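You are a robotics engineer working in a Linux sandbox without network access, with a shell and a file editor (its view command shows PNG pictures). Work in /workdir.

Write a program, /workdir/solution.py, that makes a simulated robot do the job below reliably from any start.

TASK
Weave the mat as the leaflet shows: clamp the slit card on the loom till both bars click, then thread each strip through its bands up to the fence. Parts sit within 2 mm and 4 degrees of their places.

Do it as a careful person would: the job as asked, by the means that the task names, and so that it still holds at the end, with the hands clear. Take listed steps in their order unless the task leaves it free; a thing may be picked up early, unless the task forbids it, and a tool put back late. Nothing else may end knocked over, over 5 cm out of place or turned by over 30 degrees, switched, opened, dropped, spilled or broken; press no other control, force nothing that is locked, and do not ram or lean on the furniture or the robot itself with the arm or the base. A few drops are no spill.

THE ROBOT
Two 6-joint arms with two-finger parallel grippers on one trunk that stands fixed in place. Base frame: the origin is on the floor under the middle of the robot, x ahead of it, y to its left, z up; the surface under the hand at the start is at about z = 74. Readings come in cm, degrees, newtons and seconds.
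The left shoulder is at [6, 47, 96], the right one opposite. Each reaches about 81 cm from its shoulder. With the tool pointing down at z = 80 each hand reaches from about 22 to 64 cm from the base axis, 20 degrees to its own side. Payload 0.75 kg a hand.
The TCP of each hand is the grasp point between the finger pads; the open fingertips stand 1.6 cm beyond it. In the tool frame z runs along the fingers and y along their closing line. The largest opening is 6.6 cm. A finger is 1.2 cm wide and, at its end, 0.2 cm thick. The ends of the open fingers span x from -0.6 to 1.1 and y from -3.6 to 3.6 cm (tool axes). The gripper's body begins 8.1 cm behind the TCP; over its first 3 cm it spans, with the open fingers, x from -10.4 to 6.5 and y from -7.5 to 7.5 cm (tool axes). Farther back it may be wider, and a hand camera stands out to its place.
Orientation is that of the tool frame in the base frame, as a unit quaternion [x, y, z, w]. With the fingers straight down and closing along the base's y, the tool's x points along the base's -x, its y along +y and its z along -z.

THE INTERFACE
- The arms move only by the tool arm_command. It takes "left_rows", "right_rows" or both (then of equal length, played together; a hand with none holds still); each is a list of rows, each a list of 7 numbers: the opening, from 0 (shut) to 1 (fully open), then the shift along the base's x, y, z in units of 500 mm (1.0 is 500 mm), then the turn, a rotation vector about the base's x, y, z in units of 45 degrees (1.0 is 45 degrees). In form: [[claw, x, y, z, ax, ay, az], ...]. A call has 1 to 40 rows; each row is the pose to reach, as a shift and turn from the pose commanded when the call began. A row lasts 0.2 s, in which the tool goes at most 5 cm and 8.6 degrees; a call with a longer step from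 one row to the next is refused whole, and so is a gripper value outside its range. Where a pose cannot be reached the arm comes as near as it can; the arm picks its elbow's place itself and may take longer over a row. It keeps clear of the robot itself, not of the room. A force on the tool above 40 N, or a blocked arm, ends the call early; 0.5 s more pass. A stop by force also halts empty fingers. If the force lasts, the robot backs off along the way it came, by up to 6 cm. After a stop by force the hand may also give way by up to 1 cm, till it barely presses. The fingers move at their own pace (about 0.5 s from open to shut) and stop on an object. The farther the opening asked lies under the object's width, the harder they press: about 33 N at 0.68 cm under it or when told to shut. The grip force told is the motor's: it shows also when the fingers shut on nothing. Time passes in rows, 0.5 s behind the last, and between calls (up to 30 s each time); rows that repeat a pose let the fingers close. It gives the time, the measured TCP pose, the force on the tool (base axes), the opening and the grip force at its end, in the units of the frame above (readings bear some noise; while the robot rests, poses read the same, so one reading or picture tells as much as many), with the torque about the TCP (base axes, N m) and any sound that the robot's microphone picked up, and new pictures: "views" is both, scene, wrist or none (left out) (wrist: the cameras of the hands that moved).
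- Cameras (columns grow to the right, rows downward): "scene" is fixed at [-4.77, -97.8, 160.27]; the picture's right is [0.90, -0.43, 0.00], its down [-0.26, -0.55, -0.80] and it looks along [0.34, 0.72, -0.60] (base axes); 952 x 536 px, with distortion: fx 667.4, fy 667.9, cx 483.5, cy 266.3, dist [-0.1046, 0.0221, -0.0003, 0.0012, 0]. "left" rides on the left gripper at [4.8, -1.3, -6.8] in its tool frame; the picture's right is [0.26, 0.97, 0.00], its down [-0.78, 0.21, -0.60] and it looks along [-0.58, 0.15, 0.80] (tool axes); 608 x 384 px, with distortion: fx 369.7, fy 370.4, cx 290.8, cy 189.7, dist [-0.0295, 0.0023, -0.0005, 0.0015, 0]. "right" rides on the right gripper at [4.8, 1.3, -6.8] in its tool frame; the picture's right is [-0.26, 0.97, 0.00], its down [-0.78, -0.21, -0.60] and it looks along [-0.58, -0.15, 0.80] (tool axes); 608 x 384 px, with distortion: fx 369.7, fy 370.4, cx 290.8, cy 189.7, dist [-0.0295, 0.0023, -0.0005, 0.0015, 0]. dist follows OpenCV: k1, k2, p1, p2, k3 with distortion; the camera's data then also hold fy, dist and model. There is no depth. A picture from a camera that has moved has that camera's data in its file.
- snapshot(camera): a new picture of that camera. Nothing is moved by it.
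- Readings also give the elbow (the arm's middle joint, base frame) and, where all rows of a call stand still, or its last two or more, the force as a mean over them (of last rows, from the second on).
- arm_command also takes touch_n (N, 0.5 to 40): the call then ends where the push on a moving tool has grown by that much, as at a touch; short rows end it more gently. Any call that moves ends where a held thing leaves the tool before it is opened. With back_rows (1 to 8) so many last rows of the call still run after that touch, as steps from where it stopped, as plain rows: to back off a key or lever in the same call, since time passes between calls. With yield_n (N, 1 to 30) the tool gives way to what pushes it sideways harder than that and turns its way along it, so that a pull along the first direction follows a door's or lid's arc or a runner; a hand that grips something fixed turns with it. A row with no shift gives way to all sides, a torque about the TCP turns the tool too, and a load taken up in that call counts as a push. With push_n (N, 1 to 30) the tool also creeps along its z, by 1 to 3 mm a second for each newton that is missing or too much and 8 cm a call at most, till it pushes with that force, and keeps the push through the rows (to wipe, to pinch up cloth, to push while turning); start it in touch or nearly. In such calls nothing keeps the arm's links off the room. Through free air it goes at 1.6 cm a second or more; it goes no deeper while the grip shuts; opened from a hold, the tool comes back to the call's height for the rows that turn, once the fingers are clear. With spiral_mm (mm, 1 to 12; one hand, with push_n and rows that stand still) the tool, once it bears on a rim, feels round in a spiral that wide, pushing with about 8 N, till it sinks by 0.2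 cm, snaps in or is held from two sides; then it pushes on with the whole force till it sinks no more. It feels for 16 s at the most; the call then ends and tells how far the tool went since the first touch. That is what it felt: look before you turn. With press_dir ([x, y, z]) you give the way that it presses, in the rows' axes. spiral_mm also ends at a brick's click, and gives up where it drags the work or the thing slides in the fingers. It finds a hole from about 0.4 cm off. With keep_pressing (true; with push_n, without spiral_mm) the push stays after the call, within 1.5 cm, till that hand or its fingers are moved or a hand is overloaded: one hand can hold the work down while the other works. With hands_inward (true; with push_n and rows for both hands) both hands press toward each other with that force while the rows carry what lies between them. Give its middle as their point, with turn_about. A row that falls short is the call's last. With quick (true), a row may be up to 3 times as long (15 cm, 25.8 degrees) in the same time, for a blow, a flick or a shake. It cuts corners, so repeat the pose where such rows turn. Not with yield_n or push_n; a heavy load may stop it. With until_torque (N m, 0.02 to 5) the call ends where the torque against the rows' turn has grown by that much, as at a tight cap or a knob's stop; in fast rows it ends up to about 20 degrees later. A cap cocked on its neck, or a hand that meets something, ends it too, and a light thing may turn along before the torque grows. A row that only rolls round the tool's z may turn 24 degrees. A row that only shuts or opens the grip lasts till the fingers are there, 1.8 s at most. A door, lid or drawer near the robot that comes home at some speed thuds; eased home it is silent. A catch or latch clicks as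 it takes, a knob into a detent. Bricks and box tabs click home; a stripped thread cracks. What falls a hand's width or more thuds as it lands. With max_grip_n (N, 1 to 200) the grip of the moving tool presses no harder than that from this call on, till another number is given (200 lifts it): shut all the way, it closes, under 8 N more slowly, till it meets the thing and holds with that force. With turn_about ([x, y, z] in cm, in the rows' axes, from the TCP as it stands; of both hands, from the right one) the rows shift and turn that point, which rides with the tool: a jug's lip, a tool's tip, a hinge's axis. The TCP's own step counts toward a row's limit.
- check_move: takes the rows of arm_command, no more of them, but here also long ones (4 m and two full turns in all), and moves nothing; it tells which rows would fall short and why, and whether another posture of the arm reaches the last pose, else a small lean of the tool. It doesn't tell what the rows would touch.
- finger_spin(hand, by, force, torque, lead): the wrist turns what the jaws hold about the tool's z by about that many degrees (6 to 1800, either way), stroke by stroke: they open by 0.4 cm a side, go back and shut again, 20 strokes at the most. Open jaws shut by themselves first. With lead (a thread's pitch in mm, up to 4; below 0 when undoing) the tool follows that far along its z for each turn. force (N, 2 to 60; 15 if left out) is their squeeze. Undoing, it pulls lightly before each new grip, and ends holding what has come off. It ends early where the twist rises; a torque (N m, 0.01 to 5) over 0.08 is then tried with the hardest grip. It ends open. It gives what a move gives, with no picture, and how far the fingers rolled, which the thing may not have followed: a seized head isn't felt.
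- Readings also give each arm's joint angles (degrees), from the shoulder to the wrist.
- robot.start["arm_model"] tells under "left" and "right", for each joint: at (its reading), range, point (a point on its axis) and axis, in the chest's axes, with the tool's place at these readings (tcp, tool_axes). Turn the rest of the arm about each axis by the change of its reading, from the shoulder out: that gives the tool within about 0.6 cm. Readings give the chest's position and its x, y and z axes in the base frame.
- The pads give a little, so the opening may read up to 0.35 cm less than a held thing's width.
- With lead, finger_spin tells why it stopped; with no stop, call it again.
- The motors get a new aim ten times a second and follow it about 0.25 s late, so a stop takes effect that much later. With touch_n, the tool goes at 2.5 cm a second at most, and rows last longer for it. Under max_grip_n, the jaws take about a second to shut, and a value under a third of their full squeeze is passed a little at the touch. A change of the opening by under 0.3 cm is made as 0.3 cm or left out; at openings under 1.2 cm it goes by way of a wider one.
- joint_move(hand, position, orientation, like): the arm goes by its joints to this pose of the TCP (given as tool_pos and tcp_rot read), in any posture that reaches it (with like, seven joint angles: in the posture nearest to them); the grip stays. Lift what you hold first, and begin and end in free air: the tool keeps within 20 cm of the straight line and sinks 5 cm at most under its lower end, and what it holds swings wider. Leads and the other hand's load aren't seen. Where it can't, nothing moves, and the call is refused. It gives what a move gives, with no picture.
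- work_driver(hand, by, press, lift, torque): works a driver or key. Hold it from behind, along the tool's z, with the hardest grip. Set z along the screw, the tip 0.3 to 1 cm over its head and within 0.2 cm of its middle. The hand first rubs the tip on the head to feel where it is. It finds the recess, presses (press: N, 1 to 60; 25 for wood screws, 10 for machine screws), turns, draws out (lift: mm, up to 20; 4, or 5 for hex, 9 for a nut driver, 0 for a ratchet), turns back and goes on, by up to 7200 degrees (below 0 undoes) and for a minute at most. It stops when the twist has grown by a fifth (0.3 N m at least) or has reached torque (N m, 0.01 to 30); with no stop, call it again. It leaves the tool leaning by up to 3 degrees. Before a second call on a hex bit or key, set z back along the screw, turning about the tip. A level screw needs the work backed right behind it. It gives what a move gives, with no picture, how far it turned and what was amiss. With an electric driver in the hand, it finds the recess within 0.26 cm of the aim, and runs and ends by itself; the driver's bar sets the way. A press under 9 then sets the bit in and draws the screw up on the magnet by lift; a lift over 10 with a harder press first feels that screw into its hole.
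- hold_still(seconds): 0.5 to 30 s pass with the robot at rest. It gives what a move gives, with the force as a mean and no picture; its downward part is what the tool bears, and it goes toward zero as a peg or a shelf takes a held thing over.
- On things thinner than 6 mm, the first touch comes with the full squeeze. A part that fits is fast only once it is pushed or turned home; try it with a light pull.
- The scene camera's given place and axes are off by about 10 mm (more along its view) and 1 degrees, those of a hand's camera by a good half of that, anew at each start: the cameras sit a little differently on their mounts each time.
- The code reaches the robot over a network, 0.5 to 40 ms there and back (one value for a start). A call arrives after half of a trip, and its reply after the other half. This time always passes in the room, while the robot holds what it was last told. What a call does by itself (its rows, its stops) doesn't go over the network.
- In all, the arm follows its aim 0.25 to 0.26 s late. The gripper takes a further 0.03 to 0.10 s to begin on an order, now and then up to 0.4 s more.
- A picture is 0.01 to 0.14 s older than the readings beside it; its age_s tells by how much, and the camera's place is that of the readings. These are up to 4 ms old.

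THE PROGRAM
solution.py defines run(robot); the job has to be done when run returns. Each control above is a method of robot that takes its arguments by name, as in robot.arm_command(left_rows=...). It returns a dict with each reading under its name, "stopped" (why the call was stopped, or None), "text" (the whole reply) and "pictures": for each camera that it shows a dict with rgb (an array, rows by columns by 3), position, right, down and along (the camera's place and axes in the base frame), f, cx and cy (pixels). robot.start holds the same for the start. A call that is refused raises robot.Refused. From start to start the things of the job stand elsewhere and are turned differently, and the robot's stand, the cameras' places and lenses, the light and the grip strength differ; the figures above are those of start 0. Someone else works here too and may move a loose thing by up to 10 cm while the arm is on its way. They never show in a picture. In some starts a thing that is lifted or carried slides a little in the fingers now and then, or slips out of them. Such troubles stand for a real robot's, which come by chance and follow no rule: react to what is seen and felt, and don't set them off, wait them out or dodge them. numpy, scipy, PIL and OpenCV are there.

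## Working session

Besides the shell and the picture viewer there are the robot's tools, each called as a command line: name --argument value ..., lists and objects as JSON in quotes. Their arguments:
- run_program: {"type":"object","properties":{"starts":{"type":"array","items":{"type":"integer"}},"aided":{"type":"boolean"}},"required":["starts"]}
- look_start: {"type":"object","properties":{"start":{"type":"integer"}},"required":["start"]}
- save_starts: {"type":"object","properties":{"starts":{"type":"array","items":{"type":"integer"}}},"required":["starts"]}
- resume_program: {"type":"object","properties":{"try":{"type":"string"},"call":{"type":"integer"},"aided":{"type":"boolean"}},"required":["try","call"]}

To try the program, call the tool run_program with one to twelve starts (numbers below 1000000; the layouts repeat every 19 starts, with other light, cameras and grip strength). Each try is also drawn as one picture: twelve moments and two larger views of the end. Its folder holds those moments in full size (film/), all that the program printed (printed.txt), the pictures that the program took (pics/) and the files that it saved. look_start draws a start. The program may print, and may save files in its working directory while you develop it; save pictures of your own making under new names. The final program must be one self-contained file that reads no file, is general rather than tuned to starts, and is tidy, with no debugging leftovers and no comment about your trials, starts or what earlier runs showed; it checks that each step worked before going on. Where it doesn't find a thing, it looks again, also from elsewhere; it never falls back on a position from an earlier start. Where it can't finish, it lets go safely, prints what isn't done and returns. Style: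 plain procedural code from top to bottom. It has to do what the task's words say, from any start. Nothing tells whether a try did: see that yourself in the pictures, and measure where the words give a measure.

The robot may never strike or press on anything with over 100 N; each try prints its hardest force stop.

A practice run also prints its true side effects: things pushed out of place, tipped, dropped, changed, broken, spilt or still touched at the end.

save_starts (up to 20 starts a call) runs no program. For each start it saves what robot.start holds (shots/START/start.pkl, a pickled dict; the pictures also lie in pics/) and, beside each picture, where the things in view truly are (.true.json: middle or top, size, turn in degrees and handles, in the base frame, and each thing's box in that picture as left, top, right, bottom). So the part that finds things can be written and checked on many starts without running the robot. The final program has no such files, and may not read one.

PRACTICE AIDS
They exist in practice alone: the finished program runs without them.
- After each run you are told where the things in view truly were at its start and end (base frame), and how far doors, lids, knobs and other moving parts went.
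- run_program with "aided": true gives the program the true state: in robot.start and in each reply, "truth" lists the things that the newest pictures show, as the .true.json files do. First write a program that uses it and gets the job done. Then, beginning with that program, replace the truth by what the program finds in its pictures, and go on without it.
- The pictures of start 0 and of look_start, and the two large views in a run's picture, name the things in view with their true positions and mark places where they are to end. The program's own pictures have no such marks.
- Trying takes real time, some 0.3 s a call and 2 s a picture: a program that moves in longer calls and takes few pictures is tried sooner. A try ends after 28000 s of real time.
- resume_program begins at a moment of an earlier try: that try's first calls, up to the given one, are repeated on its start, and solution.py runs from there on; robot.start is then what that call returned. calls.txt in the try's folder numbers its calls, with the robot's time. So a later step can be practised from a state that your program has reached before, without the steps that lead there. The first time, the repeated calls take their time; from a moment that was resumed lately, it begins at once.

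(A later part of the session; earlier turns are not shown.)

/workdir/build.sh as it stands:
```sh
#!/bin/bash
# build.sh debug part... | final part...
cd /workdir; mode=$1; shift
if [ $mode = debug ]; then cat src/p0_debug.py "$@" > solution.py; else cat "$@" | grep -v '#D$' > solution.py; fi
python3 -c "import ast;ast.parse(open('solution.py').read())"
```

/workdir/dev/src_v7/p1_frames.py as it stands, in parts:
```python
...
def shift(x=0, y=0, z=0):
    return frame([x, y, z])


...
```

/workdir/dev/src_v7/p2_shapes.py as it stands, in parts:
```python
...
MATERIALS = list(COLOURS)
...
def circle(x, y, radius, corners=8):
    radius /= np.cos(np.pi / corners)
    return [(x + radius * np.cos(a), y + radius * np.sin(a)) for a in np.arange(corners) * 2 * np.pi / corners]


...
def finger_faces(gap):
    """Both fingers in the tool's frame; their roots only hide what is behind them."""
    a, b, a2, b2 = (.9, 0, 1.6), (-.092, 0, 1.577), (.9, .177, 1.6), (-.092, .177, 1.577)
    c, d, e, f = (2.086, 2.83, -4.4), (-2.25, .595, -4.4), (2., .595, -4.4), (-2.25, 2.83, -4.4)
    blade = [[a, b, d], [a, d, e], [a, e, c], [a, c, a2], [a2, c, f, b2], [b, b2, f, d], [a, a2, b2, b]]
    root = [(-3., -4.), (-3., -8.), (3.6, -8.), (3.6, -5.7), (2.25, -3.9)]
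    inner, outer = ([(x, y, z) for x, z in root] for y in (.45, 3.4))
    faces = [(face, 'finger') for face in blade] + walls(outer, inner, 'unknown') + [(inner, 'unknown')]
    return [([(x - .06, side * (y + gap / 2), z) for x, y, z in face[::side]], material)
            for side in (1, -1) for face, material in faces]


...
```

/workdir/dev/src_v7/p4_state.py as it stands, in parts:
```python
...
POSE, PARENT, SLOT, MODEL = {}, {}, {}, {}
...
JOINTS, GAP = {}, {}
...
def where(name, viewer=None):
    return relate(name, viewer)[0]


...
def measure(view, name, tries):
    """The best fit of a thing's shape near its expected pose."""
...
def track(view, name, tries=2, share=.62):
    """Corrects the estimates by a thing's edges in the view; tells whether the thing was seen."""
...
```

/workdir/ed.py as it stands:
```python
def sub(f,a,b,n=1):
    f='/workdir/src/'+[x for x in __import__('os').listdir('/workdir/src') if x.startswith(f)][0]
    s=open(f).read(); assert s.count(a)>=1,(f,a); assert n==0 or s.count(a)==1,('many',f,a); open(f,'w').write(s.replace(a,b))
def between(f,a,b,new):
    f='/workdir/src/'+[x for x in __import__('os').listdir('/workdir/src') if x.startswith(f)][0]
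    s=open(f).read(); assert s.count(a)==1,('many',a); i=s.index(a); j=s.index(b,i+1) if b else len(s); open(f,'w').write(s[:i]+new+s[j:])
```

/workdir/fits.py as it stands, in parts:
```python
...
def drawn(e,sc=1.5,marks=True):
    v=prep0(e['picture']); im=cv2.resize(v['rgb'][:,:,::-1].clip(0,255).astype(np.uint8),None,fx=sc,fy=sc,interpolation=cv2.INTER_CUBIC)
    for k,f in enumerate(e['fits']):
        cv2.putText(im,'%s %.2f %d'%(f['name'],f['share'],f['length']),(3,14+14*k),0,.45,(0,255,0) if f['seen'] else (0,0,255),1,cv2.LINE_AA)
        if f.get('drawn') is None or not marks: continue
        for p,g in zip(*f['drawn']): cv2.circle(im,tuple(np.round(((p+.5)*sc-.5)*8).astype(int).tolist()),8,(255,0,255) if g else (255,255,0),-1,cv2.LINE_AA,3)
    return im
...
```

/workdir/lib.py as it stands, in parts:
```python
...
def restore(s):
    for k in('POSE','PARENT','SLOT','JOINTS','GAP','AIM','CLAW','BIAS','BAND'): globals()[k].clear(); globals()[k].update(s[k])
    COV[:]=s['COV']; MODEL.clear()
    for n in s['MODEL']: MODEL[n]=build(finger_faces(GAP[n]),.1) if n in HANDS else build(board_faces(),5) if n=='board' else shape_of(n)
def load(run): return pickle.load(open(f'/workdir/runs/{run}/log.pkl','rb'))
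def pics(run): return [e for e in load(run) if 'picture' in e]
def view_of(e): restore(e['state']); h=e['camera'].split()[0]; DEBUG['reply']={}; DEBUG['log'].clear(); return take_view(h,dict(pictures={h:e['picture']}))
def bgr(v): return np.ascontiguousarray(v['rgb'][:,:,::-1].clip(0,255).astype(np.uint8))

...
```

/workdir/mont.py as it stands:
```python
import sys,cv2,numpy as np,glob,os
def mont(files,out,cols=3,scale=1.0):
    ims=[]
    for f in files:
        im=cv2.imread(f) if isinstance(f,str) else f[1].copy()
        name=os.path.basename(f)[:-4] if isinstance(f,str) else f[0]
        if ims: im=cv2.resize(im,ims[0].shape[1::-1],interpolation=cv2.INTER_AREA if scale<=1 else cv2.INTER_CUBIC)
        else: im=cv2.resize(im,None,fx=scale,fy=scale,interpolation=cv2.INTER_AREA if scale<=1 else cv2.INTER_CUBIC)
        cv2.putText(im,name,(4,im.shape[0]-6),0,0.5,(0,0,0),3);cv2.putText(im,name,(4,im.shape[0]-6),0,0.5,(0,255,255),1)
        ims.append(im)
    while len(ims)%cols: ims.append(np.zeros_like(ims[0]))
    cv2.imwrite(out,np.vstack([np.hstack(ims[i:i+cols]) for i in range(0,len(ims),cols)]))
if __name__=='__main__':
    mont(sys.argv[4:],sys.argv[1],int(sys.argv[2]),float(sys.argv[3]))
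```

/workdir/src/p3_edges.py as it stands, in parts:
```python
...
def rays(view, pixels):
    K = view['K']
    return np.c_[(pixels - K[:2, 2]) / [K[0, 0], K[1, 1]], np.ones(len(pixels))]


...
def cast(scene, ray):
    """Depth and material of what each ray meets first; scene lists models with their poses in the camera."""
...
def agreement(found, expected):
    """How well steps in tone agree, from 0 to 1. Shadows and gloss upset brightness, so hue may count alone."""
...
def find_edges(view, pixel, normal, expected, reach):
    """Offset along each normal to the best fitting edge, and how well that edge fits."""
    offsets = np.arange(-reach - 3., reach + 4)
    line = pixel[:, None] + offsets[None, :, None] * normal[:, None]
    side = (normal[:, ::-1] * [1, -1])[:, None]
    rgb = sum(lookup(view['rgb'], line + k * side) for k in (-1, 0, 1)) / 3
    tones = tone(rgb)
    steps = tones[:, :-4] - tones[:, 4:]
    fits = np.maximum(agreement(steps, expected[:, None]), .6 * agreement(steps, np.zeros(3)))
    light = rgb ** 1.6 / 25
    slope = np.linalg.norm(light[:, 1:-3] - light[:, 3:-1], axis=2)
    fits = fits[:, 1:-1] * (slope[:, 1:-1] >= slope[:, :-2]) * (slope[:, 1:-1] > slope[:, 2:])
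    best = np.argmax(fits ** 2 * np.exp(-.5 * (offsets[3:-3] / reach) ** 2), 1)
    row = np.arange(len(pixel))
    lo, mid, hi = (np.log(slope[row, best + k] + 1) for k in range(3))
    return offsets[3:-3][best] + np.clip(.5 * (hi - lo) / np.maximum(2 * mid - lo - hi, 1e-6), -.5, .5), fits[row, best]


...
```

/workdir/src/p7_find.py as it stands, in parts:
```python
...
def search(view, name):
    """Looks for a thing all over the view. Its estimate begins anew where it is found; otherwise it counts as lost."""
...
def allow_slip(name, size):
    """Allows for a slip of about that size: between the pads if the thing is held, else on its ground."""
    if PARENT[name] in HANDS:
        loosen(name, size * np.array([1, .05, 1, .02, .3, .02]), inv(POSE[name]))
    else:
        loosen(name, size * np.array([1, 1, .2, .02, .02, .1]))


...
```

```bash
cd /workdir; export OPENBLAS_NUM_THREADS=1; ./build.sh final src/p[1-9]*.py; grep -v "settle\|make way" runs/015_start9/said.txt | cut -c1-130 | grep " left \[\| right \[\|MISSED\|surprise" | head -30;  python3 fits.py 015_start9 | grep "right:\|red1:[0-9./]*!\|bar1:[0-9.]*/[0-9][0-9][0-9]!" | cut -c1-150 | head -30
```

```text
  13.7 #7 surprise loom 64.7 [0.03, 1.06, 0.73] [-1.16, 2.35, -3.28] 0.88
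  44.4 #17 left [-0.05, 0.01, -0.15, -2.31, 0.2, 3.02] [0.05, -0.06, 0.12, -0.07, 0.04, -0.0] [49.9, 2.76, 77.71, 0.02, -0.02, -0.
  67.1 #26 right [-0.98, 0.2, -0.37, 2.04, 2.4, -1.17] [0.06, -0.29, 0.1, 0.23, 0.2, 0.0] [50.16, 3.43, 77.71, 0.02, -0.05, -0.25]
 238.4 #51 surprise card 40.93 [0.02, -0.04, -0.51] [-0.95, -0.16, 0.21] 0.76
 391.3 #145 look right ('bar 1',) MISSED {'bar 1'}
 442.6 #172 look right ('bar 1',) MISSED {'bar 1'}
 505.2 #199 look right ('bar 1',) MISSED {'bar 1'}
 568.6 #229 look right ('bar 1',) MISSED {'bar 1'}
 626.9 #259 look right ('bar 1',) MISSED {'bar 1'}
 788.2 #342 look right ('red 1',) MISSED {'red 1'}
 828.6 #359 look right ('red 1',) MISSED {'red 1'}
 877.8 #378 look right ('red 1',) MISSED {'red 1'}
 921.8 #396 look right ('red 1',) MISSED {'red 1'}
 973.3 #421 look right ('red 1',) MISSED {'red 1'}
1019.9 #440 look right ('red 1',) MISSED {'red 1'}
1071.3 #463 look right ('red 1',) MISSED {'red 1'}
1 #2 right camera right:1.00/953
9 #20 right camera right:1.00/954 loom:0.94/2006
10 #22 right camera right:0.99/941 loom:0.93/1790
11 #24 right camera right:0.98/943 loom:0.91/1930
12 #26 right camera right:0.98/932 loom:0.94/2087
88 #378 right camera red1:0.45/272! red1:0.45/273!
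```

```bash
cd /workdir; export OPENBLAS_NUM_THREADS=1; cat > miss.py <<'E'
# miss.py "RUN RUN.." cols scale [first last]: draws the pictures that led to a TROUBLE right after a MISSED look
import sys,re,pickle
from fits import drawn,mont
ims=[]
for run in sys.argv[1].split():
    lines=open(f'runs/{run}/said.txt').read().split('\n')
    ns=[int(re.search(r'#(\d+)',a).group(1)) for a,b in zip(lines,lines[1:]) if 'MISSED' in a and 'TROUBLE' in b]
    if not ns: continue
    P=[e for e in pickle.load(open(f'runs/{run}/log.pkl','rb')) if 'picture' in e]
    for i,e in enumerate(P):
        if e['n'] in ns: ims.append(('%s %d #%d'%(run,i,e['n']),drawn(e,float(sys.argv[3]))))
if len(sys.argv)>4: ims=ims[int(sys.argv[4]):int(sys.argv[5])]
print(len(ims)); mont(ims,'my/a.png',int(sys.argv[2]),1)
E
python3 miss.py "015_start9 015_start1 015_start6" 4 .7
```

```text
17
```

View /workdir/my/a.png

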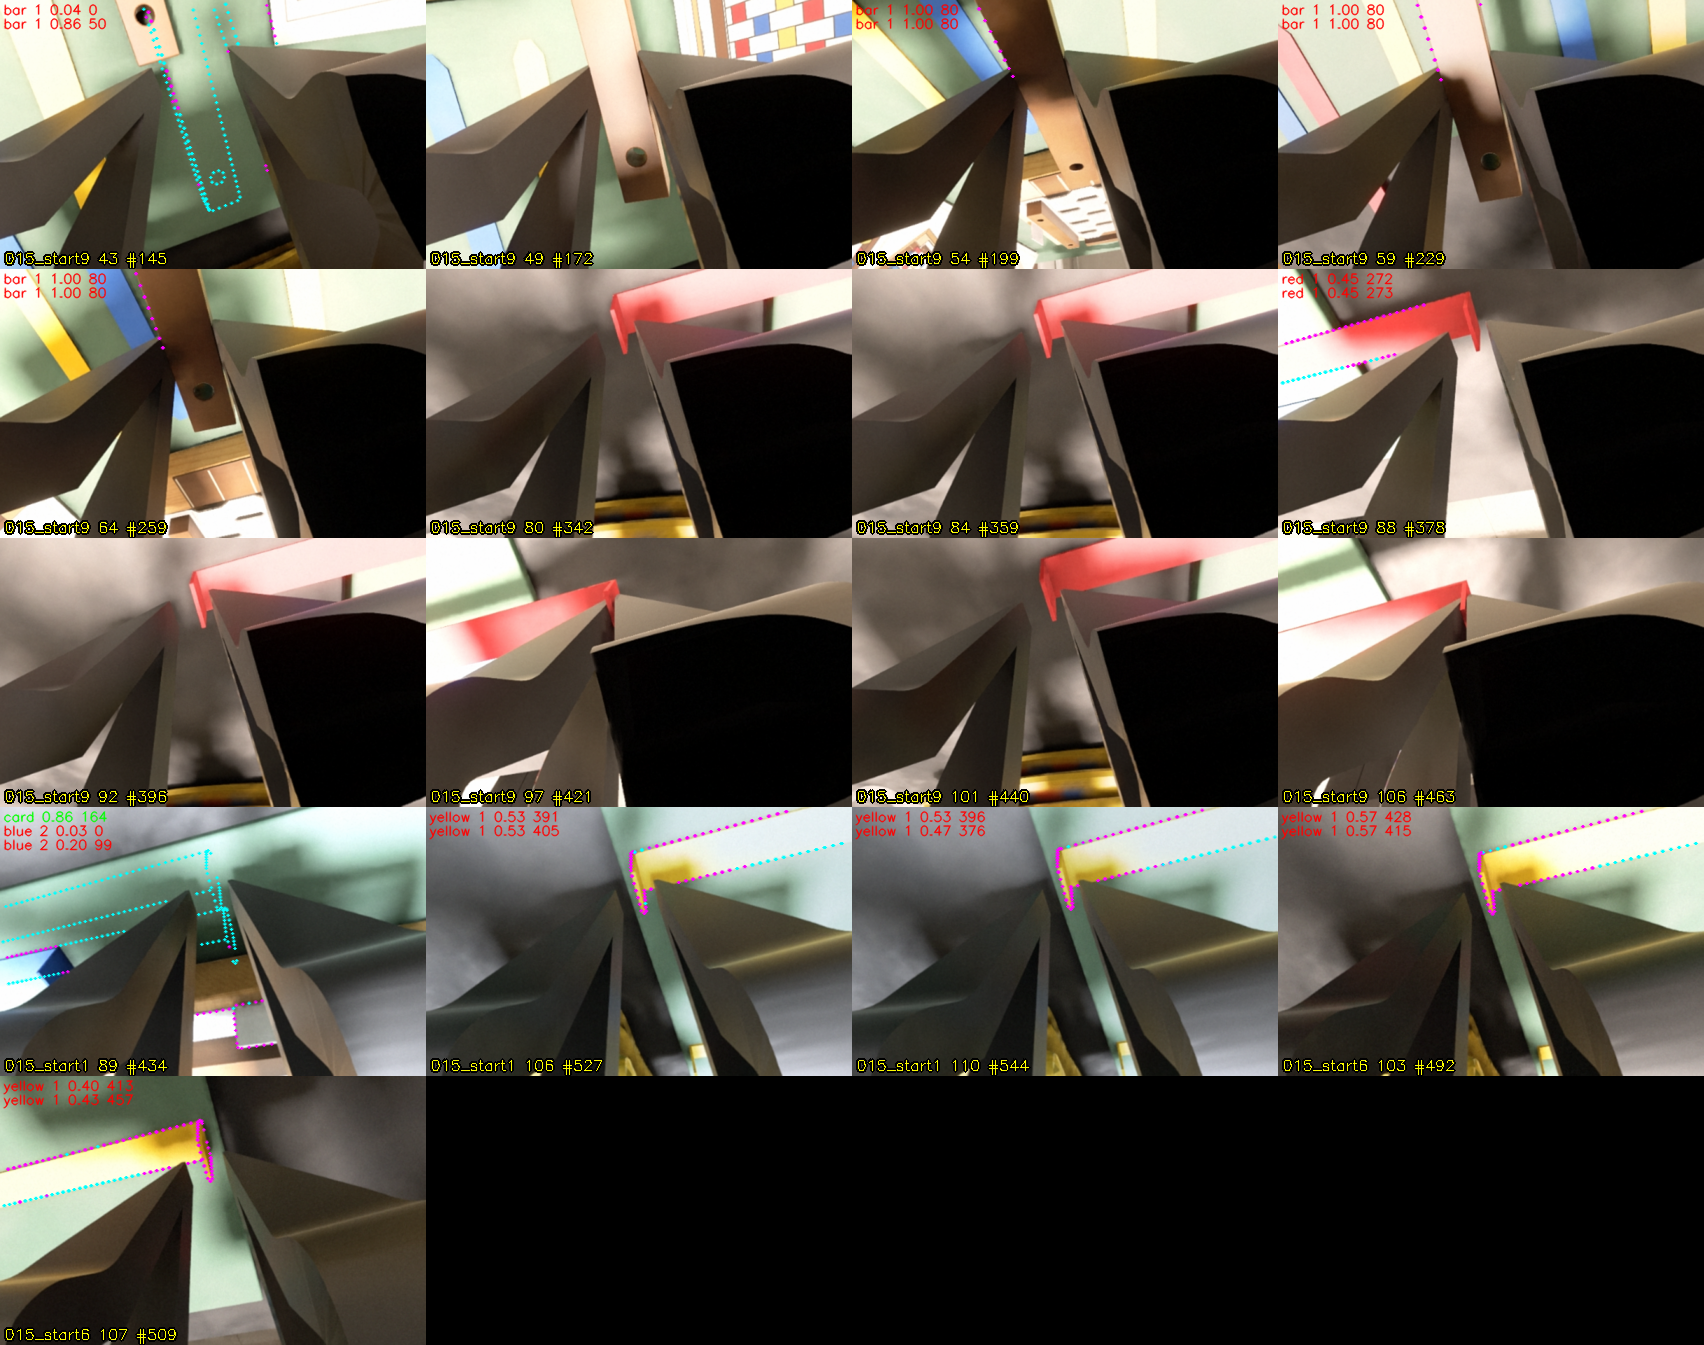

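```bash
cd /workdir; export OPENBLAS_NUM_THREADS=1; cat > t22.py <<'E'
import lib
from lib import *
ims=[]
for run,i in eval(sys.argv[1]):
    e=pics(run)[i]; v=view_of(e); h=e['camera'].split()[0]
    im=(255*(bgr(v)/255.)**.5).astype(np.uint8)
    print(run,POSE[h+' camera'][:3,3],GAP[h])
    g=np.stack(np.meshgrid(np.arange(0,608,2),np.arange(0,384,2)),-1).reshape(-1,2)
    d,m=cast([(MODEL[h],where(h,v['camera']))],rays(v,g))
    for mat,col in (('unknown',(0,0,255)),('finger',(0,255,0))):
        mask=((d<100)&(m==MATERIALS.index(mat))).reshape(192,304).astype(np.uint8)
        for c in cv2.findContours(mask,cv2.RETR_LIST,cv2.CHAIN_APPROX_SIMPLE)[0]: cv2.polylines(im,[c*2],True,col,1)
    ims.append(('%s %d'%(run,i),im))
mont(ims,'my/a.png',3,.8)
E
python3 t22.py "[('015_start9',49),('015_start9',97),('015_start9',80),('015_start9',43),('015_start9',10),('015_start1',106)]"; python3 - <<'E'
from lib import *
import glob
for r in sorted(glob.glob('runs/01[25]*')):
    restore(pics(r[5:])[20]['state']); print(r[5:],POSE['left camera'][:3,3],POSE['right camera'][:3,3])
E
```

```text
015_start9 [ 3.71  1.31 -6.66] 1.51
015_start9 [ 3.71  1.3  -6.66] 0.03
015_start9 [ 3.71  1.3  -6.66] 1.3
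015_start9 [ 3.71  1.31 -6.66] 2.6
015_start9 [ 3.71  1.31 -6.66] 6.6
015_start1 [ 4.54  0.91 -6.51] 1.33
012_start0 [ 4.82 -1.47 -7.63] [ 4.62  1.54 -6.86]
012_start10 [ 5.28 -1.64 -7.12] [ 4.45  1.2  -6.82]
012_start15 [ 5.66 -0.82 -5.92] [ 4.63  1.53 -6.25]
012_start2 [ 4.37 -1.12 -6.77] [ 3.75  1.09 -5.11]
012_start3 [ 4.47 -0.75 -6.1 ] [ 4.62  1.17 -7.06]
012_start4 [ 4.27 -1.09 -6.86] [ 4.59  1.35 -7.6 ]
012_start5 [ 5.07 -1.14 -6.64] [ 4.51  0.41 -6.72]
012_start8 [ 4.57 -1.9  -7.17] [ 4.73  1.3  -7.4 ]
015_start1 [ 5.54 -1.32 -7.54] [ 4.55  0.91 -6.52]
015_start11 [ 4.78 -0.39 -6.74] [ 4.77  1.25 -6.94]
015_start13 [ 4.47 -0.77 -5.65] [ 4.78  0.62 -6.59]
015_start14 [ 4.68 -1.13 -5.99] [ 5.6   1.12 -7.56]
015_start2 [ 4.38 -1.12 -6.77] [ 3.75  1.08 -5.1 ]
015_start5 [ 5.08 -1.13 -6.63] [ 4.5   0.4  -6.72]
015_start6 [ 5.03 -1.54 -7.25] [ 4.49  0.93 -6.51]
015_start9 [ 5.2  -1.03 -7.42] [ 3.7   1.31 -6.65]
```

View /workdir/my/a.png

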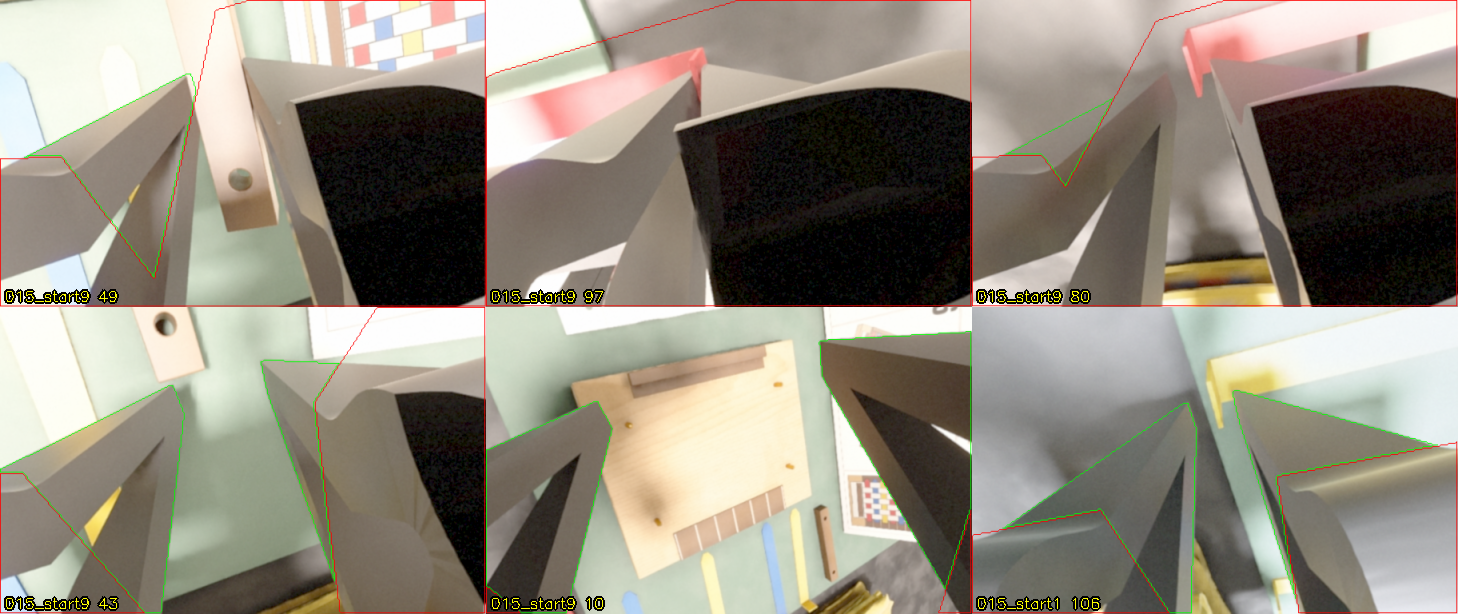

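```bash
cd /workdir; export OPENBLAS_NUM_THREADS=1; python3 - <<'E'
from ed import *
sub('p2','(3.6, -8.), (3.6, -5.7), (2.25, -3.9)]','(3., -8.), (3., -5.5), (2.4, -4.1)]')
E
cat refit.py; python3 - <<'E'
from lib import *
ims=[]
for run,i,x0 in (('015_start1',106,290),('015_start6',107,10)):
    e=pics(run)[i]; v=view_of(e); im=cv2.resize(bgr(v)[20:200,x0:x0+310],None,fx=2.4,fy=2.4,interpolation=cv2.INTER_CUBIC)
    P,G=e['fits'][0]['drawn']
    for p,g in zip(P,G): cv2.circle(im,tuple(np.round((p-[x0,20]+.5)*2.4).astype(int).tolist()),1,(255,0,255) if g else (255,0,0),-1)
    ims.append((run,im))
    p=P[~G][len(P[~G])//2].round().astype(int); print(p,v['rgb'][p[1]-7:p[1]+8,p[0]].T.round())
mont(ims,'my/a.png',2,1)
E
```

```text
# refit.py "[(run,picindex,name),...]" cols scale : fit anew with present code and draw
import lib
from lib import *
from fits import drawn
ims=[]
for run,i,n in eval(sys.argv[1]):
    e=pics(run)[i]; v=view_of(e); m=measure(v,n,2)
    ims.append(('%s %d'%(run,i),drawn(dict(e,fits=[dict(m,name=n,seen=True)]),float(sys.argv[3]))))
mont(ims,'my/a.png',int(sys.argv[2]),1)
[545  63] [[231. 230. 230. 230. 230. 229. 229. 224. 216. 208. 205. 204. 203. 203. 203.]
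 [239. 240. 241. 241. 240. 239. 238. 234. 226. 220. 219. 219. 219. 220. 220.]
 [239. 239. 239. 238. 237. 235. 235. 231. 223. 217. 216. 216. 216. 217. 217.]]
[114 160] [[255. 255. 255. 254. 254. 254. 254. 247. 231. 220. 217. 217. 217. 217. 218.]
 [255. 255. 255. 255. 255. 255. 254. 249. 236. 229. 229. 230. 231. 231. 232.]
 [231. 232. 232. 231. 231. 229. 226. 217. 203. 195. 196. 200. 203. 204. 205.]]
```

View /workdir/my/a.png

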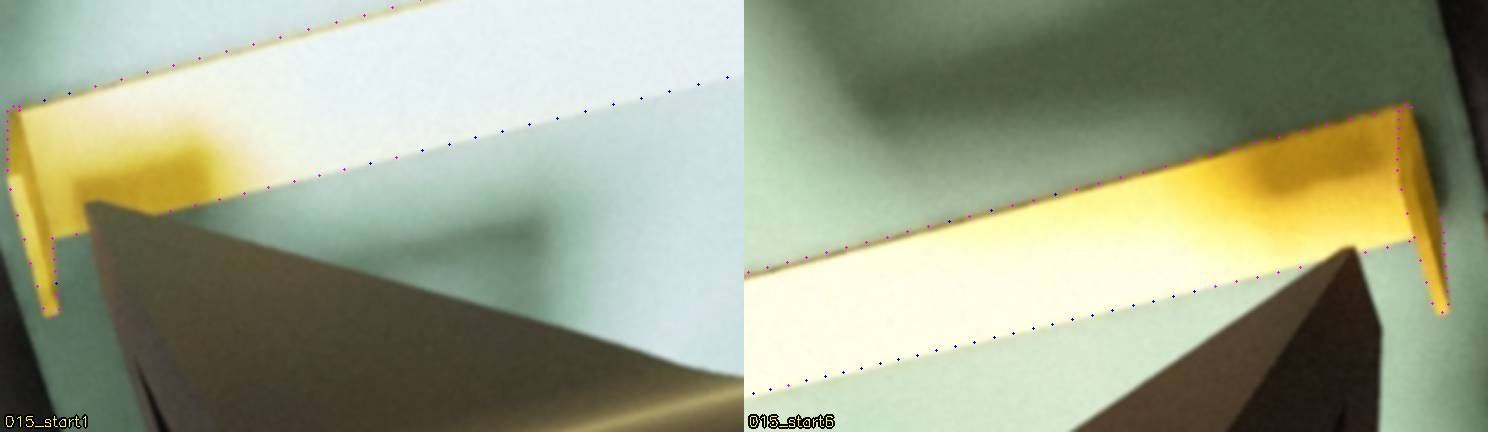

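```bash
cd /workdir; export OPENBLAS_NUM_THREADS=1; cat > t23.py <<'E'
# shares of true fits (as logged) and of displaced decoys with the present code
import lib
from lib import *
lib.say=lambda *a:0
T_,F_=[],[]
rng=np.random.default_rng(1)
for run in ('015_start1','015_start6','015_start9','015_start13','012_start0'):
    for i,e in enumerate(pics(run)):
        names={f['name'] for f in e['fits'] if e['state']['PARENT'].get(f['name']) in (None,'left','right') and f['name'] in e['state']['MODEL'] and f['name'] not in('loom','left','right')}
        for n in names:
            v=view_of(e); m=measure(v,n,2); T_.append((m['share'],m['length'],run,i,n))
            if PARENT[n] is None:
                a=rng.uniform(0,7); POSE[n]=POSE[n]@shift(*rng.uniform(2,8)*np.array([np.cos(a),np.sin(a)]))
                ok=track(v,n)
                if not ok: allow_slip(n,.5); ok=track(v,n,tries=4,share=.72)
                F_.append((ok and np.linalg.norm((where(n)-e['state']['POSE'][n])[:3,3])>1,run,i,n))
s=np.array([t[0] for t in T_]); print(len(s),np.percentile(s,[1,3,5,10,25,50]),'missed',[(round(t[0],2),int(t[1]),t[2][2:],*t[3:]) for t in T_ if t[0]<.62 or t[1]<80])
print('false',sum(f[0] for f in F_),len(F_),[f[1:] for f in F_ if f[0]])
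E
python3 t23.py | sed 's/np.float64//g' > my/old.txt &
sleep 5; python3 - <<'E'
from ed import *
sub('p3','''    fits = np.maximum(agreement(steps, expected[:, None]), .6 * agreement(steps, np.zeros(3)))
    light = rgb ** 1.6 / 25
    slope = np.linalg.norm(light[:, 1:-3] - light[:, 3:-1], axis=2)
''','''    light = rgb ** 1.6 / 25
    slope = np.linalg.norm(light[:, 1:-3] - light[:, 3:-1], axis=2)
    any_edge = np.maximum(.6 * agreement(steps, np.zeros(3)), .42 * slope / (slope + 20))
    fits = np.maximum(agreement(steps, expected[:, None]), any_edge)
''')
E
python3 t23.py | sed 's/np.float64//g' > my/new.txt; wait; cat my/old.txt my/new.txt
```

```text
404 [0.17 0.52 0.69 0.81 0.91 0.97] missed [((0.51), 522, '5_start1', 87, 'blue 2'), ((0.03), 0, '5_start1', 89, 'blue 2'), ((0.12), 100, '5_start1', 91, 'blue 2'), ((0.43), 294, '5_start1', 94, 'blue 2'), ((0.53), 391, '5_start1', 106, 'yellow 1'), ((0.53), 386, '5_start1', 110, 'yellow 1'), ((0.57), 428, '5_start6', 103, 'yellow 1'), ((0.4), 440, '5_start6', 107, 'yellow 1'), ((0.04), 0, '5_start9', 43, 'bar 1'), ((0.17), 242, '5_start9', 45, 'bar 1'), ((0.49), 469, '5_start9', 88, 'red 1'), ((0.24), 299, '5_start13', 18, 'card'), ((0.28), 345, '5_start13', 19, 'card'), ((0.47), 1423, '5_start13', 21, 'card'), ((0.47), 488, '5_start13', 57, 'red 1'), ((0.13), 333, '5_start13', 68, 'red 2')]
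false 9 181 [('015_start6', 21, 'card'), ('015_start6', 32, 'bar 1'), ('015_start9', 94, 'red 1'), ('015_start9', 99, 'red 1'), ('015_start13', 19, 'card'), ('015_start13', 21, 'card'), ('015_start13', 57, 'red 1'), ('015_start13', 68, 'red 2'), ('012_start0', 60, 'red 1')]
404 [0.17 0.62 0.73 0.83 0.91 0.97] missed [((0.51), 517, '5_start1', 87, 'blue 2'), ((0.03), 0, '5_start1', 89, 'blue 2'), ((0.1), 111, '5_start1', 91, 'blue 2'), ((0.43), 294, '5_start1', 94, 'blue 2'), ((0.04), 0, '5_start9', 43, 'bar 1'), ((0.17), 242, '5_start9', 45, 'bar 1'), ((0.52), 477, '5_start9', 88, 'red 1'), ((0.27), 372, '5_start13', 18, 'card'), ((0.26), 339, '5_start13', 19, 'card'), ((0.49), 1432, '5_start13', 21, 'card'), ((0.13), 306, '5_start13', 68, 'red 2'), ((0.28), 471, '2_start0', 142, 'yellow 2')]
false 11 181 [('015_start1', 92, 'blue 2'), ('015_start6', 21, 'card'), ('015_start6', 32, 'bar 1'), ('015_start6', 80, 'blue 1'), ('015_start6', 107, 'yellow 1'), ('015_start9', 94, 'red 1'), ('015_start13', 21, 'card'), ('015_start13', 57, 'red 1'), ('015_start13', 68, 'red 2'), ('012_start0', 27, 'card'), ('012_start0', 60, 'red 1')]
```

```bash
cd /workdir && export OPENBLAS_NUM_THREADS=1 && wc -l src/p*.py && cat build.sh
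```

```text
   23 src/p0_debug.py
   66 src/p1_frames.py
  141 src/p2_shapes.py
  184 src/p3_edges.py
  146 src/p4_state.py
  153 src/p5_arms.py
  150 src/p6_plan.py
  177 src/p7_find.py
  184 src/p8_handle.py
  360 src/p9_task.py
 1584 total
#!/bin/bash
# build.sh debug part... | final part...
cd /workdir; mode=$1; shift
if [ $mode = debug ]; then cat src/p0_debug.py "$@" > solution.py; else cat "$@" | grep -v '#D$' > solution.py; fi
python3 -c "import ast;ast.parse(open('solution.py').read())"
```

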